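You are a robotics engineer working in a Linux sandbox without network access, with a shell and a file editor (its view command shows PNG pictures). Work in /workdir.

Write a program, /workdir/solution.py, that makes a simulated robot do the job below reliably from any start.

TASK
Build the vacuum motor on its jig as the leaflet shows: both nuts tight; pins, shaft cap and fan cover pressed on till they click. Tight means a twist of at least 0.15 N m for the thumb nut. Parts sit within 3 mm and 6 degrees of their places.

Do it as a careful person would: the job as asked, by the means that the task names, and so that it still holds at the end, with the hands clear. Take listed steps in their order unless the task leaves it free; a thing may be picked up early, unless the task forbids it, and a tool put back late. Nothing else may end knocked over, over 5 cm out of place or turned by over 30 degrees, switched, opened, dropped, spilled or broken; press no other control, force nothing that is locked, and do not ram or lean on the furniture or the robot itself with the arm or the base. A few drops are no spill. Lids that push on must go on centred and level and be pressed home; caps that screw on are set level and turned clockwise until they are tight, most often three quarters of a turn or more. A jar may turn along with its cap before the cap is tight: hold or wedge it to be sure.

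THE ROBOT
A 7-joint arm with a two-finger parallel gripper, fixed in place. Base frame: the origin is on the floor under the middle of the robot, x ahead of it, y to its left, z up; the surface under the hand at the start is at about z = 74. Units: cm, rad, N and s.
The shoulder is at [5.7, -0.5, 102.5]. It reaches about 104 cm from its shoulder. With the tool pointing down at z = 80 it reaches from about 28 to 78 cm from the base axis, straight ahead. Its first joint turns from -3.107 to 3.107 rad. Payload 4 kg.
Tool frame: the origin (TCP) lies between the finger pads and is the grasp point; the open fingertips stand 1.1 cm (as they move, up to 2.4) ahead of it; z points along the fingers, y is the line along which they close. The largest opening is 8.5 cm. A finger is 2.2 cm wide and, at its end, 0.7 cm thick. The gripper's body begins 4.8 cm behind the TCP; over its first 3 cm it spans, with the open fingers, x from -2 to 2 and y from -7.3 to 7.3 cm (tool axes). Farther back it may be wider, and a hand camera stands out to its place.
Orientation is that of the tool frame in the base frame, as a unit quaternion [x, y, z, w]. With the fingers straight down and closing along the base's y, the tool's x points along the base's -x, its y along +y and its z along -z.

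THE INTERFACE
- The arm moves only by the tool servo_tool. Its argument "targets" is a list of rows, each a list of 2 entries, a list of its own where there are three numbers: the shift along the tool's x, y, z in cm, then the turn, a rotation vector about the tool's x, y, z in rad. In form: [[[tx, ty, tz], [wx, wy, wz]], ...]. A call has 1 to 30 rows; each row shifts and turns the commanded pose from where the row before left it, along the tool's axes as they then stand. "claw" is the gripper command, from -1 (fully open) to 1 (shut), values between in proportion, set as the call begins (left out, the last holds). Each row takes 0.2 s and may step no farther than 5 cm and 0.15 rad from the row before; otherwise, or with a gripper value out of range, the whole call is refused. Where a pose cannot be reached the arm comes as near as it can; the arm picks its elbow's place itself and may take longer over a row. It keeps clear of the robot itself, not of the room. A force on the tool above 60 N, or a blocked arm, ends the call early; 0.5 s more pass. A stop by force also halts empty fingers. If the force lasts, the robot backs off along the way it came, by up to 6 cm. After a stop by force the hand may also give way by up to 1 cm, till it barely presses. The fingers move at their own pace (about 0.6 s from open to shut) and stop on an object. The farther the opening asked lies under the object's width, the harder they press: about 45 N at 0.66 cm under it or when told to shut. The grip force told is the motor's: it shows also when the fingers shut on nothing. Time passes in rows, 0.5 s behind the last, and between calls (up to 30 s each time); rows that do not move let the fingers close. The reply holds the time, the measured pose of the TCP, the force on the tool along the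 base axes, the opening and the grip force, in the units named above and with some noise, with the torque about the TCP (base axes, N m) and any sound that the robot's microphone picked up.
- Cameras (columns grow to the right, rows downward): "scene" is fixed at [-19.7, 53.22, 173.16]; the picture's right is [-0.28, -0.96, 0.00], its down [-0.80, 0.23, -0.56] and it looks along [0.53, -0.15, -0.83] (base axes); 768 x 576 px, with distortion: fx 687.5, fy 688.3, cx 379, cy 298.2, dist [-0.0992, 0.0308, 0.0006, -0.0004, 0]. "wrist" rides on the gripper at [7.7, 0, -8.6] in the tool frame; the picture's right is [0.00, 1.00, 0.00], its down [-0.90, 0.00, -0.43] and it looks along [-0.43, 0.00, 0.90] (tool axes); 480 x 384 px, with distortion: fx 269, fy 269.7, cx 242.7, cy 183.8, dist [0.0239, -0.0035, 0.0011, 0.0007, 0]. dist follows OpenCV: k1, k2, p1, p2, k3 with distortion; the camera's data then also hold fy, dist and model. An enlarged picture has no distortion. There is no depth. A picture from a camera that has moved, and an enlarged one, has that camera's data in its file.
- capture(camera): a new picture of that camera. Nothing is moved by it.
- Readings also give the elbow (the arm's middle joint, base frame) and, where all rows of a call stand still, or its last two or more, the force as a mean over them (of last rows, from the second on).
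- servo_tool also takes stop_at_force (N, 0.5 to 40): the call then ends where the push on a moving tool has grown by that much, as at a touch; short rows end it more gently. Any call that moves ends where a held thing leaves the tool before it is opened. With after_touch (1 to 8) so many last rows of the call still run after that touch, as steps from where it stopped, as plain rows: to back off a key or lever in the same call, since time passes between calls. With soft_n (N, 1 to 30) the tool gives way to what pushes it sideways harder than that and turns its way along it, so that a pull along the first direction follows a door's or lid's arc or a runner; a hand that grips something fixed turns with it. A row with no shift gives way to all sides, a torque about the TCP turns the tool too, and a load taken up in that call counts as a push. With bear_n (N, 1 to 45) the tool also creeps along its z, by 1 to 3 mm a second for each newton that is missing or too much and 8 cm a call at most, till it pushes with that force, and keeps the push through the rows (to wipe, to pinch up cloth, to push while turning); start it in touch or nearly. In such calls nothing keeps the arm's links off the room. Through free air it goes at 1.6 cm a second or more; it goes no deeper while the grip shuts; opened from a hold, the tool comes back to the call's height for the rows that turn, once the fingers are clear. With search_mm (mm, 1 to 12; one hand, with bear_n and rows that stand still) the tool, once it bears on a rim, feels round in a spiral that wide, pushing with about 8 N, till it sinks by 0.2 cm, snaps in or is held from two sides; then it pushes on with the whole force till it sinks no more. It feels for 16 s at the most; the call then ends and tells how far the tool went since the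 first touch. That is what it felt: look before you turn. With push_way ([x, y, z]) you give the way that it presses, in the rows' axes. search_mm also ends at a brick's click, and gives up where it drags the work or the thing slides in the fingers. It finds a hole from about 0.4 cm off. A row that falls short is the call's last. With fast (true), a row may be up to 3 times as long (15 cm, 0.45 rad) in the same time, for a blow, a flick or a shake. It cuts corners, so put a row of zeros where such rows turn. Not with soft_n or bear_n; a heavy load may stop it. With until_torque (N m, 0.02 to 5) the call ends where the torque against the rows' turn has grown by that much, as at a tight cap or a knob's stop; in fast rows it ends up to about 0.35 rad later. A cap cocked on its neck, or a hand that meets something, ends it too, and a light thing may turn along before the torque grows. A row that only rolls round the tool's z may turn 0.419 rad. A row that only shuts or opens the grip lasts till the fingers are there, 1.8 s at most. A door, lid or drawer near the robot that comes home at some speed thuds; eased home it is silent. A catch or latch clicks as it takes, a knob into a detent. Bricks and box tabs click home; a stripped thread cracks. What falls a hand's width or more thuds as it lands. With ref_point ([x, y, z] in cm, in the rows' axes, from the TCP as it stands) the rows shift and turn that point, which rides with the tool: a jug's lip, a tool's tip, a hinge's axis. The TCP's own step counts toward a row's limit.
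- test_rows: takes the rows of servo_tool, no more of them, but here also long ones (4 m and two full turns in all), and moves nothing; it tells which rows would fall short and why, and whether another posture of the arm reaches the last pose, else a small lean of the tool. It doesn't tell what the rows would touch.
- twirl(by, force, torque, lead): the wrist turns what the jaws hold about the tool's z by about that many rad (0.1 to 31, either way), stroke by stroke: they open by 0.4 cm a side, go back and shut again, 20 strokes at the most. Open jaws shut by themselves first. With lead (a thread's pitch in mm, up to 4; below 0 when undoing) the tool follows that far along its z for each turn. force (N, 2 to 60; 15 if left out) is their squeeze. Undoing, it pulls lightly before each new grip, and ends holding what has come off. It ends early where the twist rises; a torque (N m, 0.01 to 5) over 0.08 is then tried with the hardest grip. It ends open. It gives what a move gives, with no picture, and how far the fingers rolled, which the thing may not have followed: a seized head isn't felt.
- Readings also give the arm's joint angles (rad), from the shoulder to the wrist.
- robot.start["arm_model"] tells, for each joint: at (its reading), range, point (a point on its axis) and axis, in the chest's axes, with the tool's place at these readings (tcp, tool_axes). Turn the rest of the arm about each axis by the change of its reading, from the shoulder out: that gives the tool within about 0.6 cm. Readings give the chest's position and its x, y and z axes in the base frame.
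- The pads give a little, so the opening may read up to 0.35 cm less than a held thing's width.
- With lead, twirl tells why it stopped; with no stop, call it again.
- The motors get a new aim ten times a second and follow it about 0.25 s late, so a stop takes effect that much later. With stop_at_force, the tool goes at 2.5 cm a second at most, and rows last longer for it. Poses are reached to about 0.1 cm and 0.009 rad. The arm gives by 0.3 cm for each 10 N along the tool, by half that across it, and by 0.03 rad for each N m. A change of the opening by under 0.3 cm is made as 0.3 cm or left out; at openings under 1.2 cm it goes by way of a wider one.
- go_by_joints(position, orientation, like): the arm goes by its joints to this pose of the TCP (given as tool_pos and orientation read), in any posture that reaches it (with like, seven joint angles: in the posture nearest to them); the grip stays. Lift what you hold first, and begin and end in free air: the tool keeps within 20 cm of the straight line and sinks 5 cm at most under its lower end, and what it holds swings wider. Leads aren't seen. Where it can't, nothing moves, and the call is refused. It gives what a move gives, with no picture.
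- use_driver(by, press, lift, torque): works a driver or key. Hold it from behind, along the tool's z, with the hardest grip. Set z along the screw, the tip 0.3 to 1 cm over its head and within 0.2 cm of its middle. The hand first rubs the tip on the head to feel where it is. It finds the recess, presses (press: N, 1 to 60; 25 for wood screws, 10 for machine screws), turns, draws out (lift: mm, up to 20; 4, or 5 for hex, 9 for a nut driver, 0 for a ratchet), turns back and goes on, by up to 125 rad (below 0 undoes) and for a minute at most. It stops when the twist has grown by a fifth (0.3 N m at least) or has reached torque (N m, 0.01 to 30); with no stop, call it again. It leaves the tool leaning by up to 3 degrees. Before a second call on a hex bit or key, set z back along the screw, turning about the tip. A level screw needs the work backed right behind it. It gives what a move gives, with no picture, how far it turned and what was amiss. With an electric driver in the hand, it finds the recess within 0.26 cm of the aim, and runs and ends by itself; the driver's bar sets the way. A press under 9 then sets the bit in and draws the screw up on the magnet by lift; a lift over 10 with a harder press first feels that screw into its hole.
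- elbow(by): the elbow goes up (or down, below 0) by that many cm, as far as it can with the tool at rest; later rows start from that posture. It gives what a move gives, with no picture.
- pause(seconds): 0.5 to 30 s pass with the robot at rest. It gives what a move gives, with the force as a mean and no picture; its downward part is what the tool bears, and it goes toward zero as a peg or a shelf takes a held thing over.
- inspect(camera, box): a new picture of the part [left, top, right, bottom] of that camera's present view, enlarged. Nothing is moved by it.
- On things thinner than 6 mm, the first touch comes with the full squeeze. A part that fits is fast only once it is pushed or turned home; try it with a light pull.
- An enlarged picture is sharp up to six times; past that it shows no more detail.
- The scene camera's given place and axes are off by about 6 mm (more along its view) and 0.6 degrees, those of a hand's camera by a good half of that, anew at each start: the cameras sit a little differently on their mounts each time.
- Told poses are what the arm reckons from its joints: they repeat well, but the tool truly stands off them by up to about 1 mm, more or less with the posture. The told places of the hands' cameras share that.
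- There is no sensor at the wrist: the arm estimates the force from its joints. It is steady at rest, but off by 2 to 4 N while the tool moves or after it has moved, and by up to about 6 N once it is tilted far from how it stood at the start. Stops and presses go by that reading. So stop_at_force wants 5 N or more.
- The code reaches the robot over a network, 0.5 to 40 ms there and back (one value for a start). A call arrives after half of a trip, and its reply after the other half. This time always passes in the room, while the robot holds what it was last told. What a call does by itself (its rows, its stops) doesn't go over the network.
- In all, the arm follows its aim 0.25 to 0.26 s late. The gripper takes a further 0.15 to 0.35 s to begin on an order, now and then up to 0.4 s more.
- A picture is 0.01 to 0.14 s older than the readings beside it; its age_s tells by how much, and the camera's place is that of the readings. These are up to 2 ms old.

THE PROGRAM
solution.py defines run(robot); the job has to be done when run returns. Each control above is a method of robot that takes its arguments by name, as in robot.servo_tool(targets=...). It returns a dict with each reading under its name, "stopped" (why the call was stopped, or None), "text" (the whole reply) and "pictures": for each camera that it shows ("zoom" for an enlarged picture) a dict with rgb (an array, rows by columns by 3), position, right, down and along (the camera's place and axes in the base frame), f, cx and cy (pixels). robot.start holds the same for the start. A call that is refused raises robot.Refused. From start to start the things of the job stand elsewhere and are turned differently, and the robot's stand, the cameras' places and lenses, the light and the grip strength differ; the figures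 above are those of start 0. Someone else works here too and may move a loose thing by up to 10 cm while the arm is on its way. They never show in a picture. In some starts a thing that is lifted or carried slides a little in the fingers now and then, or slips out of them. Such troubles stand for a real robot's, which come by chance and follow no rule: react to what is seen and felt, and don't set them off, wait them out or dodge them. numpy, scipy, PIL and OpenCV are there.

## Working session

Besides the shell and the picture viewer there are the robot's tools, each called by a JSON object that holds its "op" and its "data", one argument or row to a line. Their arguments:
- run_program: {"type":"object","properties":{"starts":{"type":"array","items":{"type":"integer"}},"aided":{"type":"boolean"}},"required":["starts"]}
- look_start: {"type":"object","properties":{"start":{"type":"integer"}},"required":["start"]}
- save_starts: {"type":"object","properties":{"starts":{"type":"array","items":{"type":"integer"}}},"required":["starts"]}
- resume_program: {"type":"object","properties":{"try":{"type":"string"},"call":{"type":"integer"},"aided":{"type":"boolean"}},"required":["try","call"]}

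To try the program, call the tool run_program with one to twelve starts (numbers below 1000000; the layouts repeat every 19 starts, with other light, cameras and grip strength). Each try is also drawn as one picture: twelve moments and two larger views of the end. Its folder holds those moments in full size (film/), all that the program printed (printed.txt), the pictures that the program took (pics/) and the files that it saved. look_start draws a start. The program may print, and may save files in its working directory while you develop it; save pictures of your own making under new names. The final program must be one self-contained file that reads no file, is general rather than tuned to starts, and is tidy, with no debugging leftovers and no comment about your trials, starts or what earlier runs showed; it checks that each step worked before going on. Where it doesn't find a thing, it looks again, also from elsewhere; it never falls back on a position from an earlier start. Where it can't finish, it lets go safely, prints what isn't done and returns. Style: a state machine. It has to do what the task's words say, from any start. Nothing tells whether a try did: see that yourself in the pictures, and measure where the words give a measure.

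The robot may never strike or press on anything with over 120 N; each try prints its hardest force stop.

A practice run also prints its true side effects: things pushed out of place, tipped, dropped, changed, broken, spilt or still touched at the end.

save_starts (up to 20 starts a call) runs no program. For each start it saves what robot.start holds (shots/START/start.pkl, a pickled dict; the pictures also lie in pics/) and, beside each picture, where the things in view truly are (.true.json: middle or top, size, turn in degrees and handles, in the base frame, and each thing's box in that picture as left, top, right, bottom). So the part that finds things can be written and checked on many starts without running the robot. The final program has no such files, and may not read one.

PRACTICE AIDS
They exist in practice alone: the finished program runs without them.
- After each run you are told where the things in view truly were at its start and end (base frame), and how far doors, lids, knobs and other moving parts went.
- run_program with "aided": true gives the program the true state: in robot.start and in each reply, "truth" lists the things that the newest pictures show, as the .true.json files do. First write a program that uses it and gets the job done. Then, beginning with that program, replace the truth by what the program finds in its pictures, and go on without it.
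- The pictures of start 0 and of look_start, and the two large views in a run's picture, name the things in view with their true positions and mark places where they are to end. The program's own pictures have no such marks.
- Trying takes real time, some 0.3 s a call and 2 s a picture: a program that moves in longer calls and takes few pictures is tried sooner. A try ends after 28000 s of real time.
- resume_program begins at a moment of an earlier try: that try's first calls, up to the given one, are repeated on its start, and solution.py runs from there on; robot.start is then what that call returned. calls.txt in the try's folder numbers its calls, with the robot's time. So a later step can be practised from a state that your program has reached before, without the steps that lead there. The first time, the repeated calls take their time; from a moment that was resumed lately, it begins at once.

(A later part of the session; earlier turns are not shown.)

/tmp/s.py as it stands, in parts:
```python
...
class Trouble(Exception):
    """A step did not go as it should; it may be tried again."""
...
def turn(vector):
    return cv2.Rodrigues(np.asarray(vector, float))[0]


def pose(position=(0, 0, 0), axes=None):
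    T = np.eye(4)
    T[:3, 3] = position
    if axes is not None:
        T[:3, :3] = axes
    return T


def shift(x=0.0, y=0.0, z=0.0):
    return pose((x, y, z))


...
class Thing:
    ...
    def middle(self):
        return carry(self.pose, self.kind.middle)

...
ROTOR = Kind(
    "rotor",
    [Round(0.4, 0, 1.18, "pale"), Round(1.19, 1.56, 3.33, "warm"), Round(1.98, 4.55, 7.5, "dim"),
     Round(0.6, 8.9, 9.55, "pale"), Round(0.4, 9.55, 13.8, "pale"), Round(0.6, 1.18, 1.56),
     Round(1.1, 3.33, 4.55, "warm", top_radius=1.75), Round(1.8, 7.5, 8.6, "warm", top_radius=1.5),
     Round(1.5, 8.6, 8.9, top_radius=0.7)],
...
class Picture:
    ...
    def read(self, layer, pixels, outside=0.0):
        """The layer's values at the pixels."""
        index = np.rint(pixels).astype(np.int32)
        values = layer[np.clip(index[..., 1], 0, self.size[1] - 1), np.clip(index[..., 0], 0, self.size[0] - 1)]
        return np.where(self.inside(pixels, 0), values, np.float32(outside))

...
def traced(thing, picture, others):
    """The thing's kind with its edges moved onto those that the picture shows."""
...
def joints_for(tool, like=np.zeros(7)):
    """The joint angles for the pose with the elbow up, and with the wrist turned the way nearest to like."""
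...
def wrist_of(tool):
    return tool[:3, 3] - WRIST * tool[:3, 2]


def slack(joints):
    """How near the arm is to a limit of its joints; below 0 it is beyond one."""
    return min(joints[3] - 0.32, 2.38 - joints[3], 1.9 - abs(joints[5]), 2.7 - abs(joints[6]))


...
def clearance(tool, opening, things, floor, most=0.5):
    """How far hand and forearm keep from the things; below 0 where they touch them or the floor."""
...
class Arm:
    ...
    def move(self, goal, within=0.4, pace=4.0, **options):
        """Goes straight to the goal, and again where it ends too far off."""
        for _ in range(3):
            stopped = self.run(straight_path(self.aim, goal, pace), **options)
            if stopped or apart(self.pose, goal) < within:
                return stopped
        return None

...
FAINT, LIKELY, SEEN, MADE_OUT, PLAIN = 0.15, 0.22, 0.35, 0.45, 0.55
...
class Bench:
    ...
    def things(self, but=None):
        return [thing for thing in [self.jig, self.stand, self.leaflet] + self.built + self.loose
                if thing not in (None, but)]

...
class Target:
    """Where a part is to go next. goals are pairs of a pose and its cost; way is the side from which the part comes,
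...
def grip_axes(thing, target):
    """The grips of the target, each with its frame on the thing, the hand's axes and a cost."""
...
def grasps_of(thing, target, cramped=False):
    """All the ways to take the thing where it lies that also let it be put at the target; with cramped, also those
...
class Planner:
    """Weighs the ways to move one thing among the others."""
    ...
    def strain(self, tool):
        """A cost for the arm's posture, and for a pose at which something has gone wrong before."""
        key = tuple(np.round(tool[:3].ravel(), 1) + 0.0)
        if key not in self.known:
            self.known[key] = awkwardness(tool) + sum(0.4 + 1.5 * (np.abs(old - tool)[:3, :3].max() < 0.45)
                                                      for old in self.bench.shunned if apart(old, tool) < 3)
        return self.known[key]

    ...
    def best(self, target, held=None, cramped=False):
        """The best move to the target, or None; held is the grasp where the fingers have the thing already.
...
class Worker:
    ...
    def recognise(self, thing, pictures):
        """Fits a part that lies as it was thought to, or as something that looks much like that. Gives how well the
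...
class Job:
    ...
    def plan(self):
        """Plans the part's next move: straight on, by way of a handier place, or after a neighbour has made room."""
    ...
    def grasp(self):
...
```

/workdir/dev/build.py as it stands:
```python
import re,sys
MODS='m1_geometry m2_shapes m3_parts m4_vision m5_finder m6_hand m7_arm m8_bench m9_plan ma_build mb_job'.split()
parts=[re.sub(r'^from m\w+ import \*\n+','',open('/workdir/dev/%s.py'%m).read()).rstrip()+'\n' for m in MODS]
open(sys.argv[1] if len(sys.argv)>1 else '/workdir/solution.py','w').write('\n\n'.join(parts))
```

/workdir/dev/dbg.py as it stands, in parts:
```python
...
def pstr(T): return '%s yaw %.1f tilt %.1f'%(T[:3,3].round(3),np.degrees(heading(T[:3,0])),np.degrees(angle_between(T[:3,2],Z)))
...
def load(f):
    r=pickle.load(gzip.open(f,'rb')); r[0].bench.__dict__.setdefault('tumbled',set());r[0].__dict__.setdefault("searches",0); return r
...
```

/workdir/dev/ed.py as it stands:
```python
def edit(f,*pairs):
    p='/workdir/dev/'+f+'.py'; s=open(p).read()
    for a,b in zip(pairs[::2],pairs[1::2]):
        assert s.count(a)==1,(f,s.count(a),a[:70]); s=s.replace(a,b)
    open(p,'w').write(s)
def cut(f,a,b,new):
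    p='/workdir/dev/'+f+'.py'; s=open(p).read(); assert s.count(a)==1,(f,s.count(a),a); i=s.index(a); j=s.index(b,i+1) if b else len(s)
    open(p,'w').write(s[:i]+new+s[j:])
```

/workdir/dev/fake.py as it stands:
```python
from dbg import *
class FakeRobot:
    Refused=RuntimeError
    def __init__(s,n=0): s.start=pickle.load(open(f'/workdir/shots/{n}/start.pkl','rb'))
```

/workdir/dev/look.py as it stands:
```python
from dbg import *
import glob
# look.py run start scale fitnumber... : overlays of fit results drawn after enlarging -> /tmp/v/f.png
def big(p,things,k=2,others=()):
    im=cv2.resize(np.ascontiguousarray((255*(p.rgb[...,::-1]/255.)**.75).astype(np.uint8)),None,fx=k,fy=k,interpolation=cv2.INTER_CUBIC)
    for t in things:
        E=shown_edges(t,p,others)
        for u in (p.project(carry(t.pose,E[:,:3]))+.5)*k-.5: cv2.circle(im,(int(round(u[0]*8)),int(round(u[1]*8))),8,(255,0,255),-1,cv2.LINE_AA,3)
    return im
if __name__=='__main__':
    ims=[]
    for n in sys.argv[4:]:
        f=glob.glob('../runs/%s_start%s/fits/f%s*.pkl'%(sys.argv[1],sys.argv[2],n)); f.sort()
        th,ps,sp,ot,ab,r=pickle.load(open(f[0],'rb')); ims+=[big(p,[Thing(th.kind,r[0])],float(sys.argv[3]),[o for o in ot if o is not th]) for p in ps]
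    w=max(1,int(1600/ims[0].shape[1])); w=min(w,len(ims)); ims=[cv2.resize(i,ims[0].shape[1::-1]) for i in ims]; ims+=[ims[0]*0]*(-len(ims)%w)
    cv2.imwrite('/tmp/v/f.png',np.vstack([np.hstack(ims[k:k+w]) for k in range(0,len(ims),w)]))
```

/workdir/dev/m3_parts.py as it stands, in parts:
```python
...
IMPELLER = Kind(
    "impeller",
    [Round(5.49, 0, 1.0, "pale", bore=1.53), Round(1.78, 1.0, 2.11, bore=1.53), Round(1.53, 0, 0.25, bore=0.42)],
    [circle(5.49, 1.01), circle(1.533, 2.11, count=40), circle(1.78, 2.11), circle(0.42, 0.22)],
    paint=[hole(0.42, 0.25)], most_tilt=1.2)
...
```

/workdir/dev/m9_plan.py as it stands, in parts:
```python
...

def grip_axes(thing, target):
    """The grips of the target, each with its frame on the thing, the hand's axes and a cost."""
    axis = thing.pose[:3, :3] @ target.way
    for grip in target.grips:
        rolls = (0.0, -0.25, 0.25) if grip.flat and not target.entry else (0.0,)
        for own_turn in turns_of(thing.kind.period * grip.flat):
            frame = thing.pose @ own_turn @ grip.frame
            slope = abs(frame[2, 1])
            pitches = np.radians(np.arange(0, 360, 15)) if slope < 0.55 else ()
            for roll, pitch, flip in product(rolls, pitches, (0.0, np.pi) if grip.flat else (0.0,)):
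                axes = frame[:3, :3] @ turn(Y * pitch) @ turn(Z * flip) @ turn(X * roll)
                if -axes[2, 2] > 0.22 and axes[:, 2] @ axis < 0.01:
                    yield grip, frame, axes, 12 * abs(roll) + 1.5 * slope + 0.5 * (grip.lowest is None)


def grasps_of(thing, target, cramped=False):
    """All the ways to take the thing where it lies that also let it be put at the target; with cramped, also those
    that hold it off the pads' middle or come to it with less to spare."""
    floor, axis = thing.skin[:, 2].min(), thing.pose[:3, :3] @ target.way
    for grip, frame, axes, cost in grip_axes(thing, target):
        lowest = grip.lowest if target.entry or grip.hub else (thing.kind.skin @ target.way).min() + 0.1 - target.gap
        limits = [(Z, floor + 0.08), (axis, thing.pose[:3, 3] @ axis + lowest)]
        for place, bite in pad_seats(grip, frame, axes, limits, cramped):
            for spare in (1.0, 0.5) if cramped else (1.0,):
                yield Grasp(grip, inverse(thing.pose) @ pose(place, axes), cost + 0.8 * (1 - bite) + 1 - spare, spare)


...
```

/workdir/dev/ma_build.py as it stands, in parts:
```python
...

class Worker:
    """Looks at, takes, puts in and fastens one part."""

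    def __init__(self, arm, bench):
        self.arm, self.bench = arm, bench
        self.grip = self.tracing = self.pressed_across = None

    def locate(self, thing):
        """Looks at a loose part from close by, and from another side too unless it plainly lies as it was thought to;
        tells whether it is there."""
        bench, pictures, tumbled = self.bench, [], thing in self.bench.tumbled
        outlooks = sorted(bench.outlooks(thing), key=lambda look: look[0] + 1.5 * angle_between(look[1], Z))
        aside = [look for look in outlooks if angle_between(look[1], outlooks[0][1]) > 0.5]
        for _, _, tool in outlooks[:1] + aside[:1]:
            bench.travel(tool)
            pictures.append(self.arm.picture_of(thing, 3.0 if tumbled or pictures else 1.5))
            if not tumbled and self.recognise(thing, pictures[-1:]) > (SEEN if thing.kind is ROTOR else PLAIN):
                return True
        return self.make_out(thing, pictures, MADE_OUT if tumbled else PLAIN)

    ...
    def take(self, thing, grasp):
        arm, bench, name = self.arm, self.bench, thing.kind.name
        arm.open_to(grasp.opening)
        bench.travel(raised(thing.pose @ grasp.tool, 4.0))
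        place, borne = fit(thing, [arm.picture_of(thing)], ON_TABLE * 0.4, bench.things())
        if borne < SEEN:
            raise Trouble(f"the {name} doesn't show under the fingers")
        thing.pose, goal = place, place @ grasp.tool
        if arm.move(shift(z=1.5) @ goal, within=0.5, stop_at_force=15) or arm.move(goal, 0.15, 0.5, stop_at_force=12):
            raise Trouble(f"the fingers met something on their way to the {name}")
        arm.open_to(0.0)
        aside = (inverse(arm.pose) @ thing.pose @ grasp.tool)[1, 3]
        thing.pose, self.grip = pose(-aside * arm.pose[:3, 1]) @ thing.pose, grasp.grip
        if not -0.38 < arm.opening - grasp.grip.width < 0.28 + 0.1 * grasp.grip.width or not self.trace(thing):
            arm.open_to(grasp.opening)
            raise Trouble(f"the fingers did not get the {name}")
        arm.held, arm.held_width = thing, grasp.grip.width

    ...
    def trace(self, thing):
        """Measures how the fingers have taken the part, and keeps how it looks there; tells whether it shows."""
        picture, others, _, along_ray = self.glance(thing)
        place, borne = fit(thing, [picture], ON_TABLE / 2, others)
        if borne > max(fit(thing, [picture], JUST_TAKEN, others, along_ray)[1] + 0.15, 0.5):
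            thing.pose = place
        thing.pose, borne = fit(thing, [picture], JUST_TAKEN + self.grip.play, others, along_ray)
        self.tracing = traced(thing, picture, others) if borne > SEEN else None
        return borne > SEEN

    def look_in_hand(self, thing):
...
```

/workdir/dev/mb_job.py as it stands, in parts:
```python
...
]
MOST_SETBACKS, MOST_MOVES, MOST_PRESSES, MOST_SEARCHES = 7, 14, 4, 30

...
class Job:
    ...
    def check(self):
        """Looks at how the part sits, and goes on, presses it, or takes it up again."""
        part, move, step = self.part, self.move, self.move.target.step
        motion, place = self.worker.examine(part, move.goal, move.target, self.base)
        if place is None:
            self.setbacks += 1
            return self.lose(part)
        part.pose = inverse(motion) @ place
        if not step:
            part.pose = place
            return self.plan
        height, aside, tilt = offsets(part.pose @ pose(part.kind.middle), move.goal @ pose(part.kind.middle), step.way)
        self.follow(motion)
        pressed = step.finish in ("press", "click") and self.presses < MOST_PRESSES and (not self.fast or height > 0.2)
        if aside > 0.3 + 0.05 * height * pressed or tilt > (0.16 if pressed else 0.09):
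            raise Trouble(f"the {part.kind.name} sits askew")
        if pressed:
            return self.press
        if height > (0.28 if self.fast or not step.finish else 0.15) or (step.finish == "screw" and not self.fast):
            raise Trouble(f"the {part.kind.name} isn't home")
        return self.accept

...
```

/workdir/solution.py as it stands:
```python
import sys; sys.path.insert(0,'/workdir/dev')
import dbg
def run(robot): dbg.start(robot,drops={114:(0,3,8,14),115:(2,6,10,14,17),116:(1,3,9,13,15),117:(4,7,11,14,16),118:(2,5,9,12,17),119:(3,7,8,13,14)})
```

View /workdir/runs/050_start117/film.png

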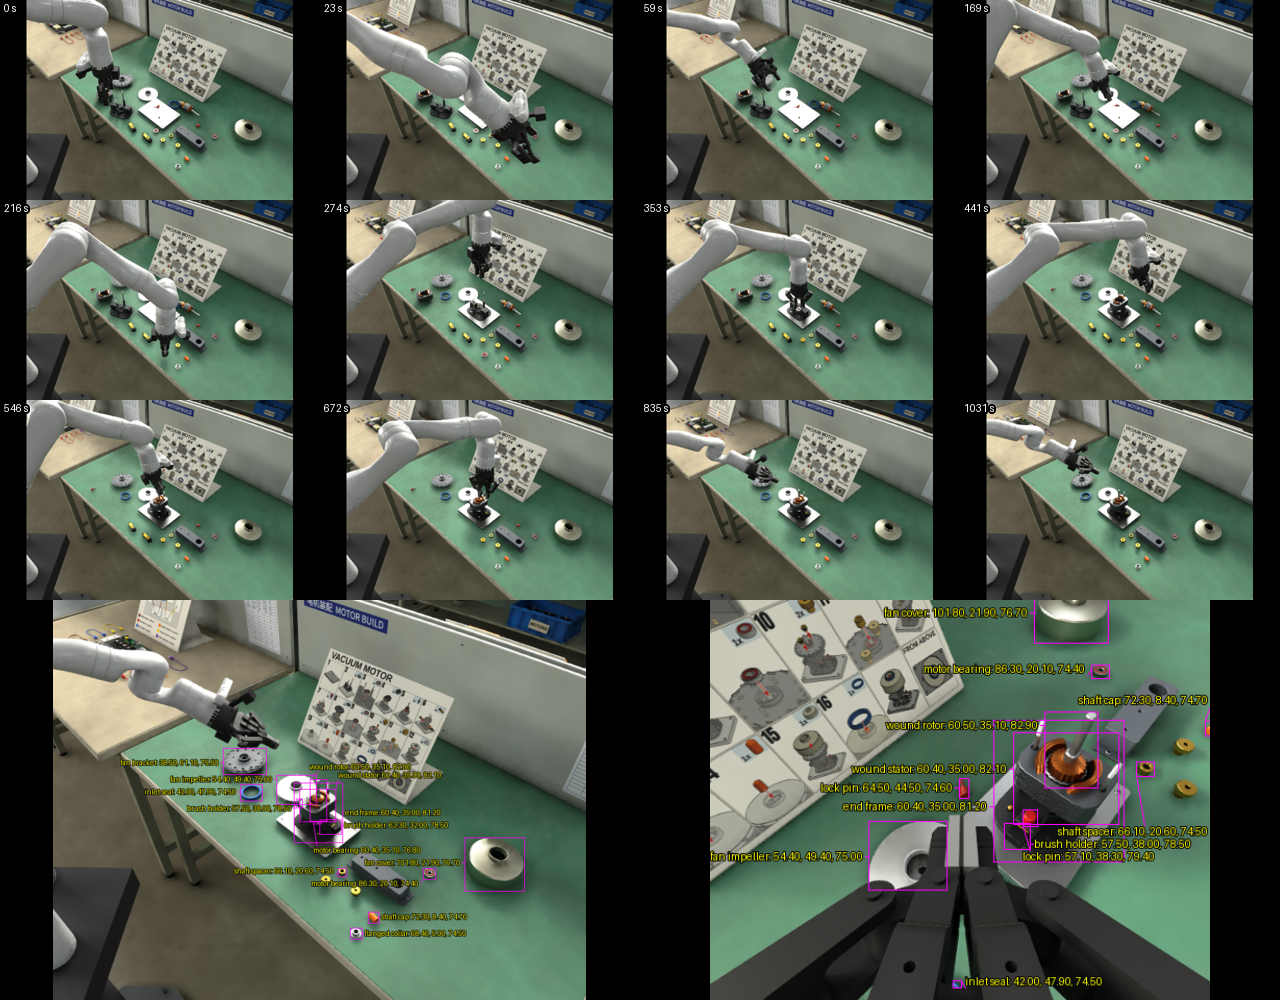

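```bash
cd /workdir; sed -n 644,725p runs/050_start119/log.txt | grep -v '^#' | cut -c1-175 | sed 's/  */ /g'; cd dev; cat > _t2.py <<'E'
import dbg,sys,time,collections
from dbg import *
for f in ['050_start117/states/0439_plan','050_start115/states/0596_plan','050_start119/states/0437_plan']:
    job,n,name=dbg.load('../runs/'+f+'.pkl'); b=job.bench; t=job.part; print('==',f,t.kind.name,pstr(t.pose),t.middle.round(1))
    P=Planner(b,t,b.things(but=t))
    for cr in (False,True):
        G=list(grasps_of(t,Target([],GRIPS[t.kind],t.pose[2,:3]),cr)); ok=[g for g in G if np.isfinite(P.strain(t.pose@g.tool))]
        C=collections.Counter(); best=[]
        for g in ok[::1+len(ok)//300]:
            T=t.pose@g.tool
            gaps={o.kind.name:min(clearance(shift(z=z)@T,g.opening,[o],b.floor,.4) for z in (0,1.5,4)) for o in b.things()}
            C[tuple(sorted(k for k,v in gaps.items() if v<=.06))]+=1; best.append((round(min(gaps.values()),2),min(gaps,key=gaps.get),g.grip.width))
        print('cramped',cr,len(G),'reachable',len(ok),C.most_common(6),sorted(best)[-3:])
E
ls ../runs/050_start119/states | grep '^04[345]' | tr '\n' ' '; timeout 200 ./py _t2.py
```

```text
STATE choose #405 [second lock pin] lock pin 
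STATE locate #405 [second lock pin] lock pin 
FIT f0410_188 recognise lock pin step [-0.006 0.043 0.002 -0. -0. 0.002] borne 0.78 [62.787 -0.02 74.51 ] yaw -2.4 tilt 90.0
FIT f0410_189 recognise lock pin step [-0.004 0.038 0.002 -0. -0. 0.002] borne 0.38 [58.705 0.177 74.51 ] yaw 177.2 tilt 90.0
STATE plan #410 [second lock pin] lock pin 
PLAN lock pin -> socket cost 2.78 w 1.17 tilts 30 60 [61.5 0. 74.5] [51.1 11.8 75.6] cpu 0.8
STATE grasp #410 [second lock pin] lock pin 
FIT f0413_190 take lock pin step [-0.035 -0.016 0. 0. 0. 0. ] borne 0.76 [62.753 -0.035 74.511] yaw 177.1 tilt 90.0
FIT f0417_191 trace lock pin step [-0.01 -0.007 0. -0. -0. -0.02 ] borne 0.71 [62.744 -0.017 74.511] yaw 176.2 tilt 90.0
FIT f0417_192 trace lock pin step [-0.009 0.012 -0. 0. 0. 0.002] borne 0.68 [62.746 -0.001 74.512] yaw -84.5 tilt 90.0
FIT f0417_193 trace lock pin step [-0.009 0.011 -0. 0. 0. 0.003] borne 0.70 [62.745 -0.001 74.512] yaw -83.5 tilt 90.0
STATE carry #418 [second lock pin] lock pin 
FIT f0423_194 look_in_hand lock pin step [ 0.001 0.001 0. 0. -0. 0.001] borne 0.63 [51.015 11.688 78.997] yaw -45.1 tilt 0.3
FIT f0423_195 look_in_hand lock pin step [ 0.017 -0.002 -0.012 0. -0.023 0.009] borne 0.67 [51.04 11.673 79.004] yaw -45.4 tilt 1.6
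FIT f0424_196 sight work step [-0.047 -0.071 -0.012 0. -0. 0.001] borne 0.59 [-0.032 -0.145 -0.012] yaw 0.1 tilt 0.0
STATE insert #424 [second lock pin] lock pin 
INSERTED h 0.80 aside 0.16 tilt 0.005
STATE release #427 [second lock pin] lock pin 
STATE check #429 [second lock pin] lock pin 
FIT f0437_197 sight work step [-0.034 -0.04 -0.014 -0. -0. -0. ] borne 0.59 [-0.038 -0.02 -0.014] yaw -0.0 tilt 0.0
FIT f0437_198 examine lock pin step [ 0.005 -0.007 -0.127 0.006 0.003 -0. ] borne 0.80 [51.086 11.735 75.432] yaw -45.2 tilt 0.4
FIT f0437_199 examine lock pin step [ 0.007 -0.019 -0.856 0.009 0. -0. ] borne 0.80 [51.092 11.727 75.454] yaw -45.2 tilt 0.5
FIT f0437_200 examine lock pin step [ 0.016 -0.034 -0.581 0.002 -0.013 0. ] borne 0.42 [51.118 11.703 76.479] yaw -45.2 tilt 0.8
CHECK stand h -0.14 aside 0.05 tilt 0.007 plan
STATE plan #437 [second lock pin] lock pin 
SAY second lock pin: there is no way to move the lock pin
STATE recover #437 [second lock pin] lock pin there is no way to move the lock pin
STATE choose #438 [second lock pin] lock pin 
STATE locate #438 [second lock pin] lock pin 
FIT f0440_201 recognise lock pin step [ 0.032 -0.08 0.001 0. 0. -0. ] borne 0.70 [51.118 11.655 75.433] yaw -45.2 tilt 0.4
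FIT f0440_202 recognise lock pin step [ 0.029 -0.081 0.001 0. -0. -0.001] borne 0.65 [51.127 11.628 79.524] yaw 134.8 tilt 179.6
STATE plan #440 [second lock pin] lock pin 
SAY second lock pin: there is no way to move the lock pin
STATE recover #440 [second lock pin] lock pin there is no way to move the lock pin
STATE choose #441 [second lock pin] lock pin 
STATE locate #441 [second lock pin] lock pin 
FIT f0444_203 recognise lock pin step [-0.092 0.048 0. 0. 0. -0.001] borne 0.70 [51.026 11.703 75.434] yaw -45.2 tilt 0.4
FIT f0444_204 recognise lock pin step [-0.093 0.044 0.001 0. -0. -0.001] borne 0.66 [51.036 11.673 79.524] yaw 134.7 tilt 179.6
STATE plan #444 [second lock pin] lock pin 
SAY second lock pin: there is no way to move the lock pin
STATE recover #444 [second lock pin] lock pin there is no way to move the lock pin
STATE choose #445 [second lock pin] lock pin 
STATE search #445 [second lock pin] lock pin 
FOUND [('lock pin', [51.1, 11.7, 78.4], np.float64(-1.0))] missing [] cpu 1.7
STATE choose #448 [second lock pin] lock pin 
STATE locate #448 [second lock pin] lock pin 
FIT f0452_205 recognise lock pin step [ 0.049 -0.108 -0.008 0. 0. 0.004] borne 0.53 [51.11 11.61 79.655] yaw -179.7 tilt 180.0
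FIT f0452_206 recognise lock pin step [ 0.046 -0.055 -0.01 -0. 0. 0.005] borne 0.80 [51.106 11.663 75.564] yaw 0.3 tilt 0.0
0437_plan.pkl 0437_recover.pkl 0438_choose.pkl 0440_plan.pkl 0440_recover.pkl 0441_choose.pkl 0444_plan.pkl 0444_recover.pkl 0445_choose.pkl 0445_search.pkl 0448_choose.pkl 0452_grasp.pkl 0452_plan.pkl == 050_start117/states/0439_plan lock pin [65.748 44.666 74.601] yaw -79.9 tilt 90.0 [64.5 44.4 74.6]
cramped False 304 reachable 144 [(('bearing', 'brush holder', 'collar', 'end frame', 'fan bracket', 'fan cover', 'impeller', 'inlet seal', 'jig', 'leaflet', 'lock pin', 'rotor', 'shaft cap', 'spacer', 'stand', 'stator', 'thumb nut'), 54), (('brush holder', 'end frame', 'jig', 'rotor', 'stator'), 24), (('brush holder', 'end frame', 'stator'), 24), (('stator',), 24), (('end frame', 'rotor', 'stator'), 10), (('end frame', 'stator'), 6)] [(np.float64(-0.91), 'stator', 2.6), (np.float64(-0.91), 'stator', 2.6), (np.float64(-0.91), 'stator', 2.6)]
cramped True 2128 reachable 964 [(('bearing', 'brush holder', 'collar', 'end frame', 'fan bracket', 'fan cover', 'impeller', 'inlet seal', 'jig', 'leaflet', 'lock pin', 'rotor', 'shaft cap', 'spacer', 'stand', 'stator', 'thumb nut'), 53), (('end frame', 'jig', 'stator'), 27), (('stator',), 26), (('brush holder', 'end frame', 'jig', 'rotor', 'stator'), 24), (('brush holder', 'end frame', 'stator'), 24), (('jig', 'stator'), 24)] [(np.float64(-0.62), 'stator', 2.6), (np.float64(-0.41), 'stator', 1.17), (np.float64(-0.25), 'stator', 1.17)]
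== 050_start115/states/0596_plan thumb nut [60.2   35.752 75.679] yaw 142.7 tilt 180.0 [60.2 35.8 74.9]
cramped False 264 reachable 148 [(('fan bracket', 'inlet seal', 'stator'), 30), (('fan bracket', 'inlet seal'), 26), (('end frame', 'fan bracket', 'inlet seal', 'stator'), 24), (('bearing', 'brush holder', 'collar', 'end frame', 'fan bracket', 'fan cover', 'impeller', 'inlet seal', 'jig', 'leaflet', 'lock pin', 'rotor', 'shaft cap', 'spacer', 'stand', 'stator', 'thumb nut'), 22), (('inlet seal',), 11), (('bearing', 'end frame', 'fan bracket', 'inlet seal', 'rotor', 'stator'), 10)] [(np.float64(-0.14), 'inlet seal', 2.14), (np.float64(-0.14), 'inlet seal', 2.14), (np.float64(-0.14), 'inlet seal', 2.14)]
cramped True 1584 reachable 1056 [(('fan bracket', 'inlet seal'), 73), (('fan bracket', 'inlet seal', 'stator'), 66), (('end frame', 'fan bracket', 'inlet seal', 'stator'), 41), (('inlet seal',), 28), (('bearing', 'end frame', 'fan bracket', 'inlet seal', 'rotor', 'stator'), 17), (('bearing', 'brush holder', 'collar', 'end frame', 'fan bracket', 'fan cover', 'impeller', 'inlet seal', 'jig', 'leaflet', 'lock pin', 'rotor', 'shaft cap', 'spacer', 'stand', 'stator', 'thumb nut'), 11)] [(np.float64(-0.12), 'inlet seal', 2.14), (np.float64(-0.12), 'inlet seal', 2.14), (np.float64(-0.12), 'inlet seal', 2.14)]
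== 050_start119/states/0437_plan lock pin [51.086 11.735 75.432] yaw -45.2 tilt 0.4 [51.1 11.7 76.7]
cramped False 528 reachable 324 [(('stand',), 134), (('bearing', 'brush holder', 'collar', 'end frame', 'fan bracket', 'fan cover', 'impeller', 'inlet seal', 'jig', 'leaflet', 'lock pin', 'rotor', 'shaft cap', 'spacer', 'stand', 'stator', 'thumb nut'), 18), (('end frame', 'rotor', 'stand', 'stator'), 4), (('brush holder', 'end frame', 'jig', 'rotor', 'stand', 'stator'), 2), (('end frame', 'stand', 'stator'), 2), (('stand', 'stator'), 2)] [(np.float64(-0.54), 'stand', 1.17), (np.float64(-0.54), 'stand', 1.17), (np.float64(-0.54), 'stand', 1.17)]
cramped True 7200 reachable 4480 [(('stand',), 212), ((), 39), (('bearing', 'brush holder', 'collar', 'end frame', 'fan bracket', 'fan cover', 'impeller', 'inlet seal', 'jig', 'leaflet', 'lock pin', 'rotor', 'shaft cap', 'spacer', 'stand', 'stator', 'thumb nut'), 30), (('end frame', 'rotor', 'stand', 'stator'), 7), (('end frame', 'stand', 'stator'), 2), (('rotor', 'stand'), 1)] [(np.float64(0.3), 'stand', 1.17), (np.float64(0.31), 'stand', 1.17), (np.float64(0.36), 'stand', 1.17)]
```

```bash
cd /workdir; grep -h 'CHECK stand' runs/0{38,39,40,46,50}_*/log.txt | awk '{print $4}' | sort -n | tr '\n' ' '; cd dev; cat > _e.py <<'E'
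from ed import *
edit('m9_plan','''def grip_axes(thing, target):
    """The grips of the target, each with its frame on the thing, the hand's axes and a cost."""
''','''def grip_axes(thing, target, cramped):
    """The grips of the target, each with its frame on the thing, the hand's axes and a cost; with cramped, the pitch
    of a nearly upright hand goes in finer steps."""
''','''            pitches = np.radians(np.arange(0, 360, 15)) if slope < 0.55 else ()
''','''            pitches = range(0, 360, 5 if cramped else 15) if slope < 0.55 else ()
''','''                axes = frame[:3, :3] @ turn(Y * pitch) @ turn(Z * flip) @ turn(X * roll)
                if -axes[2, 2] > 0.22 and axes[:, 2] @ axis < 0.01:
''','''                axes = frame[:3, :3] @ turn(Y * np.radians(pitch)) @ turn(Z * flip) @ turn(X * roll)
                if -axes[2, 2] > (0.94 if pitch % 15 else 0.22) and axes[:, 2] @ axis < 0.01:
''','in grip_axes(thing, target):','in grip_axes(thing, target, cramped):')
edit('mb_job','= 7, 14, 4, 30','= 10, 26, 4, 30',
'''        if not step:
            part.pose = place
''','''        if not step:
            part.pose = shift(z=max(move.goal[2, 3] - place[2, 3], 0.0)) @ place
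''')
E
./py _e.py; cat > _t2.py <<'E'
import dbg,sys,time,collections
from dbg import *
f=sys.argv[1]
job,n,name=dbg.load('../runs/'+f+'.pkl'); b=job.bench; t=job.part; t0=time.time()
if '119' in f: t.pose=shift(z=.12)@t.pose
try:
    r=job.plan(); m=job.move
    if m:
        T=m.thing.pose@m.grasp.tool; print(f,r.__name__,m.thing.kind.name,m.cost,m.grasp.grip.width,m.grasp.opening,np.degrees(np.arccos(-T[2,2])),m.goal[:3,3])
    else: print(f,r.__name__,[p.kind.name for p in job.in_the_way])
except Trouble as e: print(f,e)
print('cpu',time.time()-t0)
E
printf '%s\n' 050_start117/states/0439_plan 050_start115/states/0601_plan 050_start119/states/0437_plan | timeout 400 xargs -P 3 -n 1 ./py _t2.py
```

```text
-0.19 -0.14 -0.10 -0.09 -0.07 -0.07 -0.06 -0.05 -0.05 -0.04 -0.04 -0.03 -0.03 -0.02 -0.02 -0.01 -0.01 -0.01 -0.00 0.00 0.00 0.00 0.01 0.01 0.01 0.01 0.02 0.02 0.02 0.02 0.03 0.03 0.03 0.03 0.03 0.04 0.04 0.05 0.05 0.05 0.05 0.05 0.05 0.06 0.06 0.06 0.06 0.07 0.07 0.07 0.07 0.07 0.08 0.08 0.08 0.08 0.08 0.08 0.09 0.09 0.09 0.09 0.10 0.10 0.10 0.10 0.10 0.11 0.11 0.11 0.11 0.11 0.12 0.13 0.15 0.15 0.17 0.17 050_start119/states/0437_plan grasp lock pin 1.1497430857283044 1.17 2.17 0.4018457103748639 [52.587 36.64  78.091]
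cpu 3.6630208492279053
050_start117/states/0439_plan there is no way to move the lock pin
cpu 10.112603425979614
050_start115/states/0601_plan choose ['inlet seal', 'thumb nut']
cpu 21.378596544265747
```

```bash
cd /workdir/dev; cat > _t2.py <<'E'
import dbg,sys,time,collections
from dbg import *
job,n,name=dbg.load('../runs/050_start117/states/0439_plan.pkl'); b=job.bench; t=job.part
P=Planner(b,t,b.things(but=t)); R=[]
G=list(grasps_of(t,Target([],GRIPS[t.kind],t.pose[2,:3]),True))
for g in G:
    T=t.pose@g.tool
    if -T[2,2]<.9 or g.opening>g.grip.width+.6: continue
    j=joints_for(T); gaps={o.kind.name:min(clearance(shift(z=z)@T,g.opening,[o],b.floor,.4) for z in (0,1.5,4)) for o in b.built+[b.leaflet,b.jig]+[o for o in b.loose if o.kind is IMPELLER]}
    R.append((round(min(gaps.values()),2),min(gaps,key=gaps.get),g.grip.width,T[:3,2].round(2).tolist(),T[:3,0].round(1).tolist(),'slack %.2f'%slack(j),j.round(2).tolist()[3:], np.linalg.norm(wrist_of(T)-SHOULDER).round(1)))
R.sort(key=lambda r:-r[0]); seen=set()
for r in R:
    k=(r[2],tuple(r[3]),tuple(r[4]))
    if k not in seen and len(seen)<16: print(*r); seen.add(k)
print(pstr(b.leaflet.pose))
E
./py _t2.py; grep -h "out of reach" ../runs/0{40,46,50}_*/log.txt | grep -v "joint 6" | cut -c1-260 | head -5
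```

```text
0.4 end frame 1.17 [-0.24, -0.1, -0.96] [1.0, 0.2, -0.3] slack -0.32 [0.0, -0.06, 1.88, -0.47] 81.4
0.4 end frame 1.17 [-0.16, -0.09, -0.98] [1.0, 0.2, -0.2] slack -0.32 [0.0, -0.03, 1.81, -0.47] 79.6
0.4 end frame 1.17 [-0.08, -0.07, -0.99] [1.0, 0.2, -0.1] slack -0.32 [0.0, 0.01, 1.74, -0.48] 77.2
0.4 end frame 1.17 [0.01, -0.06, -1.0] [1.0, 0.2, 0.0] slack -0.32 [0.0, 0.05, 1.67, -0.49] 74.7
0.4 end frame 1.17 [0.01, -0.06, -1.0] [-1.0, -0.2, -0.0] slack -0.32 [0.0, 0.05, 1.67, 2.65] 74.7
0.4 end frame 1.17 [-0.08, -0.07, -0.99] [-1.0, -0.2, 0.1] slack -0.32 [0.0, 0.01, 1.74, 2.66] 77.0
0.4 end frame 1.17 [-0.16, -0.09, -0.98] [-1.0, -0.2, 0.2] slack -0.32 [0.0, -0.03, 1.81, 2.67] 79.3
0.4 end frame 1.17 [-0.24, -0.1, -0.96] [-1.0, -0.2, 0.3] slack -0.32 [0.0, -0.06, 1.88, 2.67] 81.4
0.1 end frame 2.6 [0.06, -0.31, -0.95] [0.2, -0.9, 0.3] slack -0.32 [0.0, 0.27, 1.79, -2.13] 78.9
0.01 stator 1.17 [0.1, -0.04, -0.99] [1.0, 0.2, 0.1] slack 0.06 [0.38, 0.1, 1.38, -0.53] 72.2
0.01 stator 1.17 [0.1, -0.04, -0.99] [-1.0, -0.2, -0.1] slack 0.06 [0.38, 0.1, 1.38, 2.61] 72.2
-0.04 end frame 2.6 [0.01, -0.06, -1.0] [0.2, -1.0, 0.1] slack -0.32 [0.0, 0.05, 1.67, -2.07] 74.8
-0.05 end frame 2.6 [0.04, -0.23, -0.97] [0.2, -1.0, 0.2] slack -0.32 [0.0, 0.2, 1.75, -2.1] 77.1
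-0.08 end frame 2.6 [-0.0, 0.03, -1.0] [0.2, -1.0, -0.0] slack -0.08 [0.24, -0.02, 1.49, -2.02] 73.0
-0.09 end frame 2.6 [0.03, -0.14, -0.99] [0.2, -1.0, 0.1] slack -0.32 [0.0, 0.13, 1.71, -2.1] 76.4
-0.21 stator 1.17 [-0.04, 0.2, -0.98] [-1.0, -0.2, -0.0] slack -0.11 [0.53, -0.2, 1.26, 2.81] 71.0
[70.287 56.361 74.008] yaw -44.2 tilt 60.0
```

```bash
cd /workdir; for s in 114 115 116 117 118 119; do echo $s $(grep -h -E '^FIT \S+ (recognise|take|trace|examine) rotor' runs/050_start$s/log.txt | sed -E 's/^FIT \S+ (\S{3})\S* .* borne (\S+) .*/\1:\2/' | tr '\n' ' '); done; grep -n -E 'FIT.*take rotor' runs/050_start117/log.txt | cut -c1-150; cd dev; ./py look.py 050 117 1.5 0210 0215 0216 2>&1 | tail -1; ls ../runs/050_start117/fits | grep -E '^f02[01]'
```

```text
114 rec:0.56 tak:0.70 tra:0.49 tra:0.56 tra:0.55 rec:0.52 tak:0.54 tra:0.40 tra:0.49 tra:0.49 exa:0.65 exa:0.62 exa:0.27 exa:0.10 tak:0.64 tra:0.55 tra:0.57 tra:0.58 exa:0.52 exa:0.48 exa:0.33 exa:0.26 exa:0.18 exa:0.12 exa:0.16 exa:0.13 exa:0.17 exa:0.21
115 rec:0.56 tak:0.62 tra:0.38 tra:0.42 tra:0.44 exa:0.56 exa:0.50 exa:0.22 exa:0.14 tak:0.62 tra:0.56 tra:0.56 tra:0.53 exa:0.59 exa:0.50 exa:0.31 exa:0.19 exa:0.26 exa:0.14 exa:0.08 exa:0.06 exa:-0.01 exa:0.01
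116 rec:0.49 tak:0.61 tra:0.55 tra:0.57 tra:0.54 exa:0.66 exa:0.66 exa:0.18 exa:0.12 tak:0.61 tra:0.60 tra:0.59 tra:0.61 exa:0.70 exa:0.67 exa:0.37 exa:0.24 exa:0.18 exa:0.16 exa:0.07 exa:0.07 exa:-0.02 exa:-0.07
117 rec:0.47 tak:0.33 rec:0.44 tak:0.37 tra:0.37 tra:0.36 tra:0.37 rec:0.43 tak:0.57 tra:0.43 tra:0.46 tra:0.46 exa:0.62 exa:0.60 exa:0.21 exa:0.15 tak:0.48 tra:0.47 tra:0.45 tra:0.45 exa:0.71 exa:0.53 exa:0.38 exa:0.19 exa:0.19 exa:0.10 exa:0.14 exa:0.14 exa:0.08 exa:0.05
118 rec:0.58 tak:0.55 tra:0.54 tra:0.54 tra:0.54 exa:0.61 exa:0.61 exa:0.18 exa:0.15 tak:0.63 tra:0.56 tra:0.54 tra:0.53 exa:0.70 exa:0.57 exa:0.35 exa:0.27 exa:0.21 exa:0.14 exa:0.14 exa:0.11 exa:0.03 exa:-0.05
119 rec:0.61 tak:0.55 tra:0.42 tra:0.48 tra:0.45 rec:0.51 tak:0.63 tra:0.55 tra:0.56 tra:0.56 exa:0.58 exa:0.58 exa:0.28 exa:0.15 tak:0.55 tra:0.55 tra:0.55 tra:0.56 exa:0.48 exa:0.46 exa:0.27 exa:0.32 exa:0.22 exa:0.18 exa:0.23 exa:0.16 exa:0.14 exa:0.22 exa:0.48 exa:0.47 exa:0.45 exa:0.46 exa:0.23 exa:0.22 exa:0.29 exa:0.25 exa:0.26 exa:0.32 exa:0.23 exa:0.22 exa:0.22 exa:0.19 exa:0.20 exa:0.21 exa:0.19 exa:0.20 exa:0.20 exa:0.23
299:FIT f0211_070 take rotor step [-0.176  0.03  -0.001 -0.    -0.     0.002] borne 0.33 [71.904 42.979 76.013] yaw 130.3 tilt 90.0
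312:FIT f0217_072 take rotor step [ 0.088 -0.004 -0.     0.     0.    -0.001] borne 0.37 [72.178 42.97  76.014] yaw 131.4 tilt 90.0
341:FIT f0234_079 take rotor step [ 0.073  0.111  0.002 -0.    -0.     0.003] borne 0.57 [19.278 67.999 76.02 ] yaw 124.7 tilt 90.0
385:FIT f0262_091 take rotor step [ 0.001  0.019 -0.    -0.     0.    -0.   ] borne 0.48 [77.953 15.401 74.407] yaw -60.1 tilt 0.1
IndexError: list index out of range
f0205_060.pkl
f0205_061.pkl
f0205_062.pkl
f0205_063.pkl
f0205_064.pkl
f0205_065.pkl
f0205_066.pkl
f0205_067.pkl
f0205_068.pkl
f0208_069.pkl
f0211_070.pkl
f0214_071.pkl
f0217_072.pkl
```

```bash
cd /workdir/dev; ./py look.py 050 117 1.5 0208 0211 0214 0217 2>&1 | tail -1
```

```text
(no output)
```

View /tmp/v/f.png

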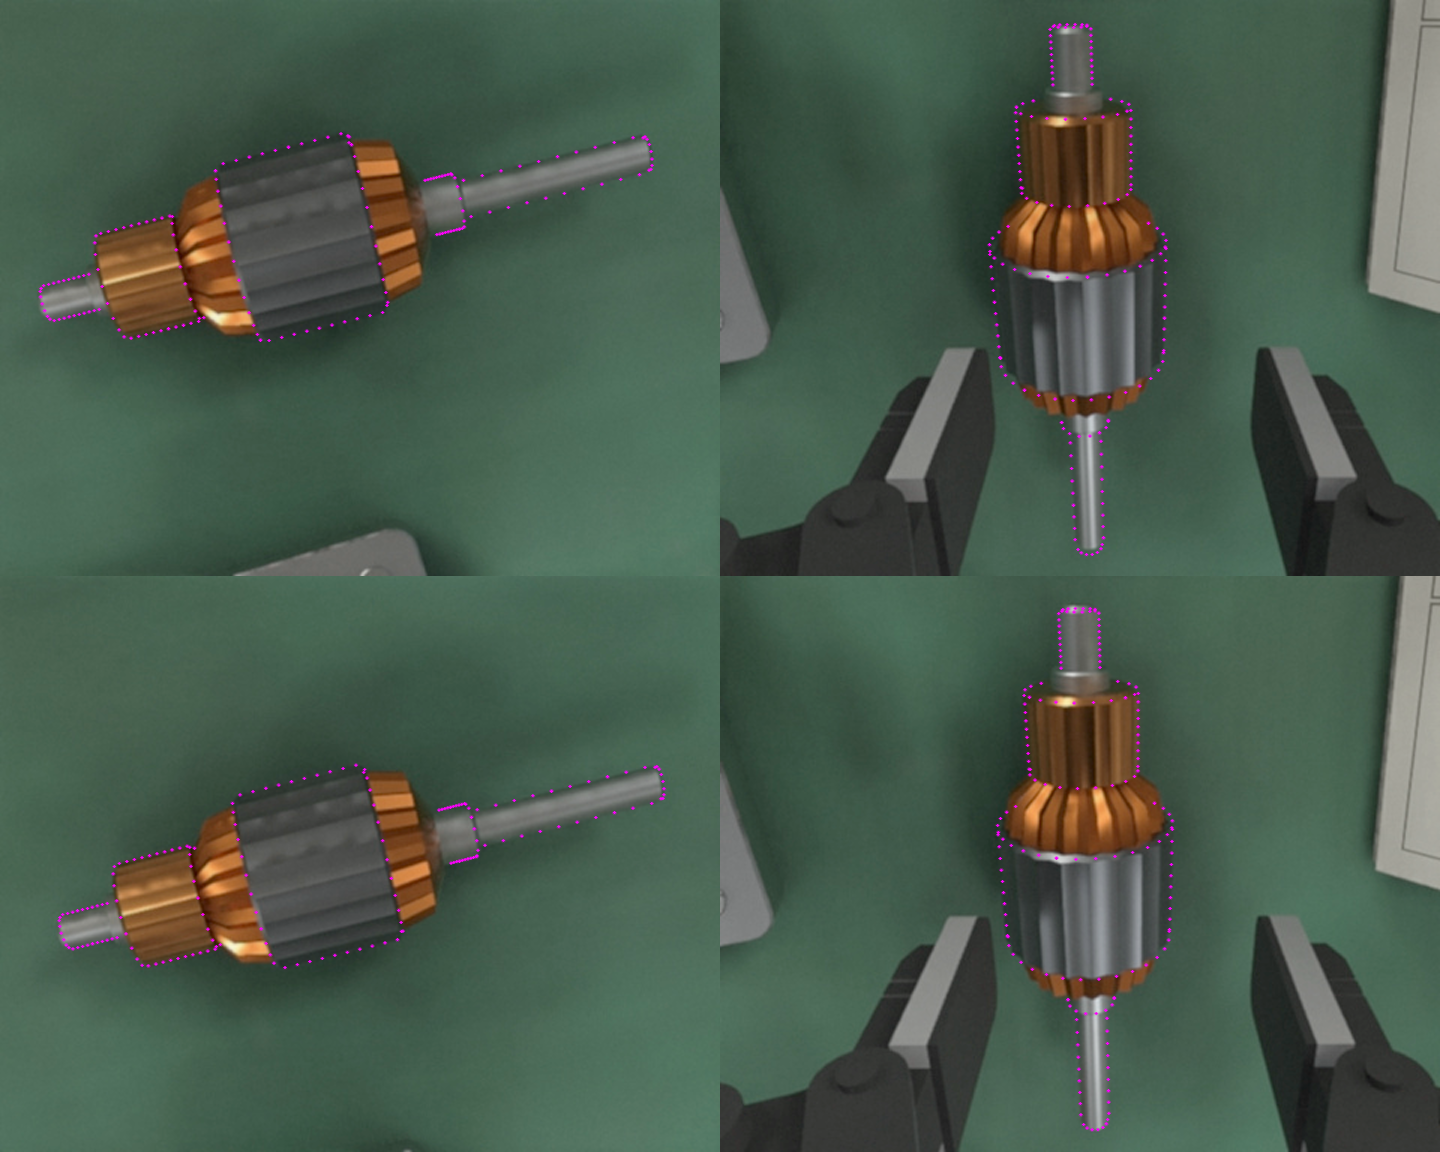

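```bash
cd /workdir/dev; cat > _e.py <<'E'
from ed import *
edit('ma_build','''class Worker:
''','''def shows(thing, borne, least=SEEN):
    """Whether pictures that bear out that share of its edges show the part; the rotor's grey flanks have little
    contrast with the mat, so less will do for it."""
    return borne > least * (0.7 if thing.kind is ROTOR else 1.0)


class Worker:
''',
'''self.recognise(thing, pictures[-1:]) > (SEEN if thing.kind is ROTOR else PLAIN):''','''shows(thing, self.recognise(thing, pictures[-1:]), PLAIN):''',
'''        if borne < SEEN:
            raise Trouble(f"the {name} doesn't show under''','''        if not shows(thing, borne):
            raise Trouble(f"the {name} doesn't show under''',
'''        self.tracing = traced(thing, picture, others) if borne > SEEN else None
        return borne > SEEN
''','''        self.tracing = traced(thing, picture, others) if shows(thing, borne) else None
        return self.tracing is not None
''')
E
./py _e.py; (timeout 560 ./py dry.py 13 > /tmp/d13.txt 2>&1 &); timeout 500 ./py dry.py 3; cd ..; python dev/build.py; cp solution.py dev/final_051.py; awk 'length>120' solution.py; grep -n -i -E 'start [0-9]|trial|run [0-9]|debug|pickle|open\(' solution.py; python - <<'E'
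import ast,re
s=open('/workdir/solution.py').read(); t=ast.parse(s)
names=[n.name for n in ast.walk(t) if isinstance(n,(ast.FunctionDef,ast.ClassDef))]+[x.id for n in t.body if isinstance(n,ast.Assign) for g in n.targets for x in ast.walk(g) if isinstance(x,ast.Name)]
print('unused:',[n for n in names if len(re.findall(r'\b%s\b'%n,s))<2])
E
```

```text
3 cpu 133 bad [] missing [] way ['inlet seal', 'bearing', 'lock pin'] | lock pin->mat c8.2 g0.96 w1.2/2.2 t15/15 cpu51 | bearing->mat c1.5 g0.30 w2.5/3.5 t0/0 cpu1 | inlet seal->mat c4.0 g0.38 w0.9/1.9 t30/30 cpu1 | bearing->work c2.5 g0.39 w2.5/3.5 t45/45 cpu14 | fan cover->mat c4.3 g0.28 w4.3/5.3 t60/60 cpu1 | The motor is built.
unused: []
```

```bash
sleep 90; cat /tmp/d13.txt; ps aux | grep dry.py | grep -v grep | wc -l
```

```text
13 cpu 221 bad [] missing [] way ['collar', 'lock pin'] | lock pin->mat c7.0 g0.11 w1.2/2.2 t0/0 cpu67 | collar->mat c2.5 g0.51 w1.5/2.5 t0/0 cpu2 | bearing->work c2.5 g0.39 w2.5/3.5 t45/45 cpu14 | lock pin->socket c3.1 g0.57 w1.2/2.2 t30/60 cpu65 | The motor is built.
0
```

```bash
cd /workdir; ls; cmp solution.py dev/final_051.py && echo same; wc -l solution.py; python -c "import ast;ast.parse(open('solution.py').read());print('ok')"; free -g; ls runs | tail -5
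```

```text
dev
pics
runs
shots
solution.py
start0
same
2386 solution.py
ok
               total        used        free      shared  buff/cache   available
Mem:               3           0           3           0           0           3
Swap:              0           0           0
050_start115
050_start116
050_start117
050_start118
050_start119
```

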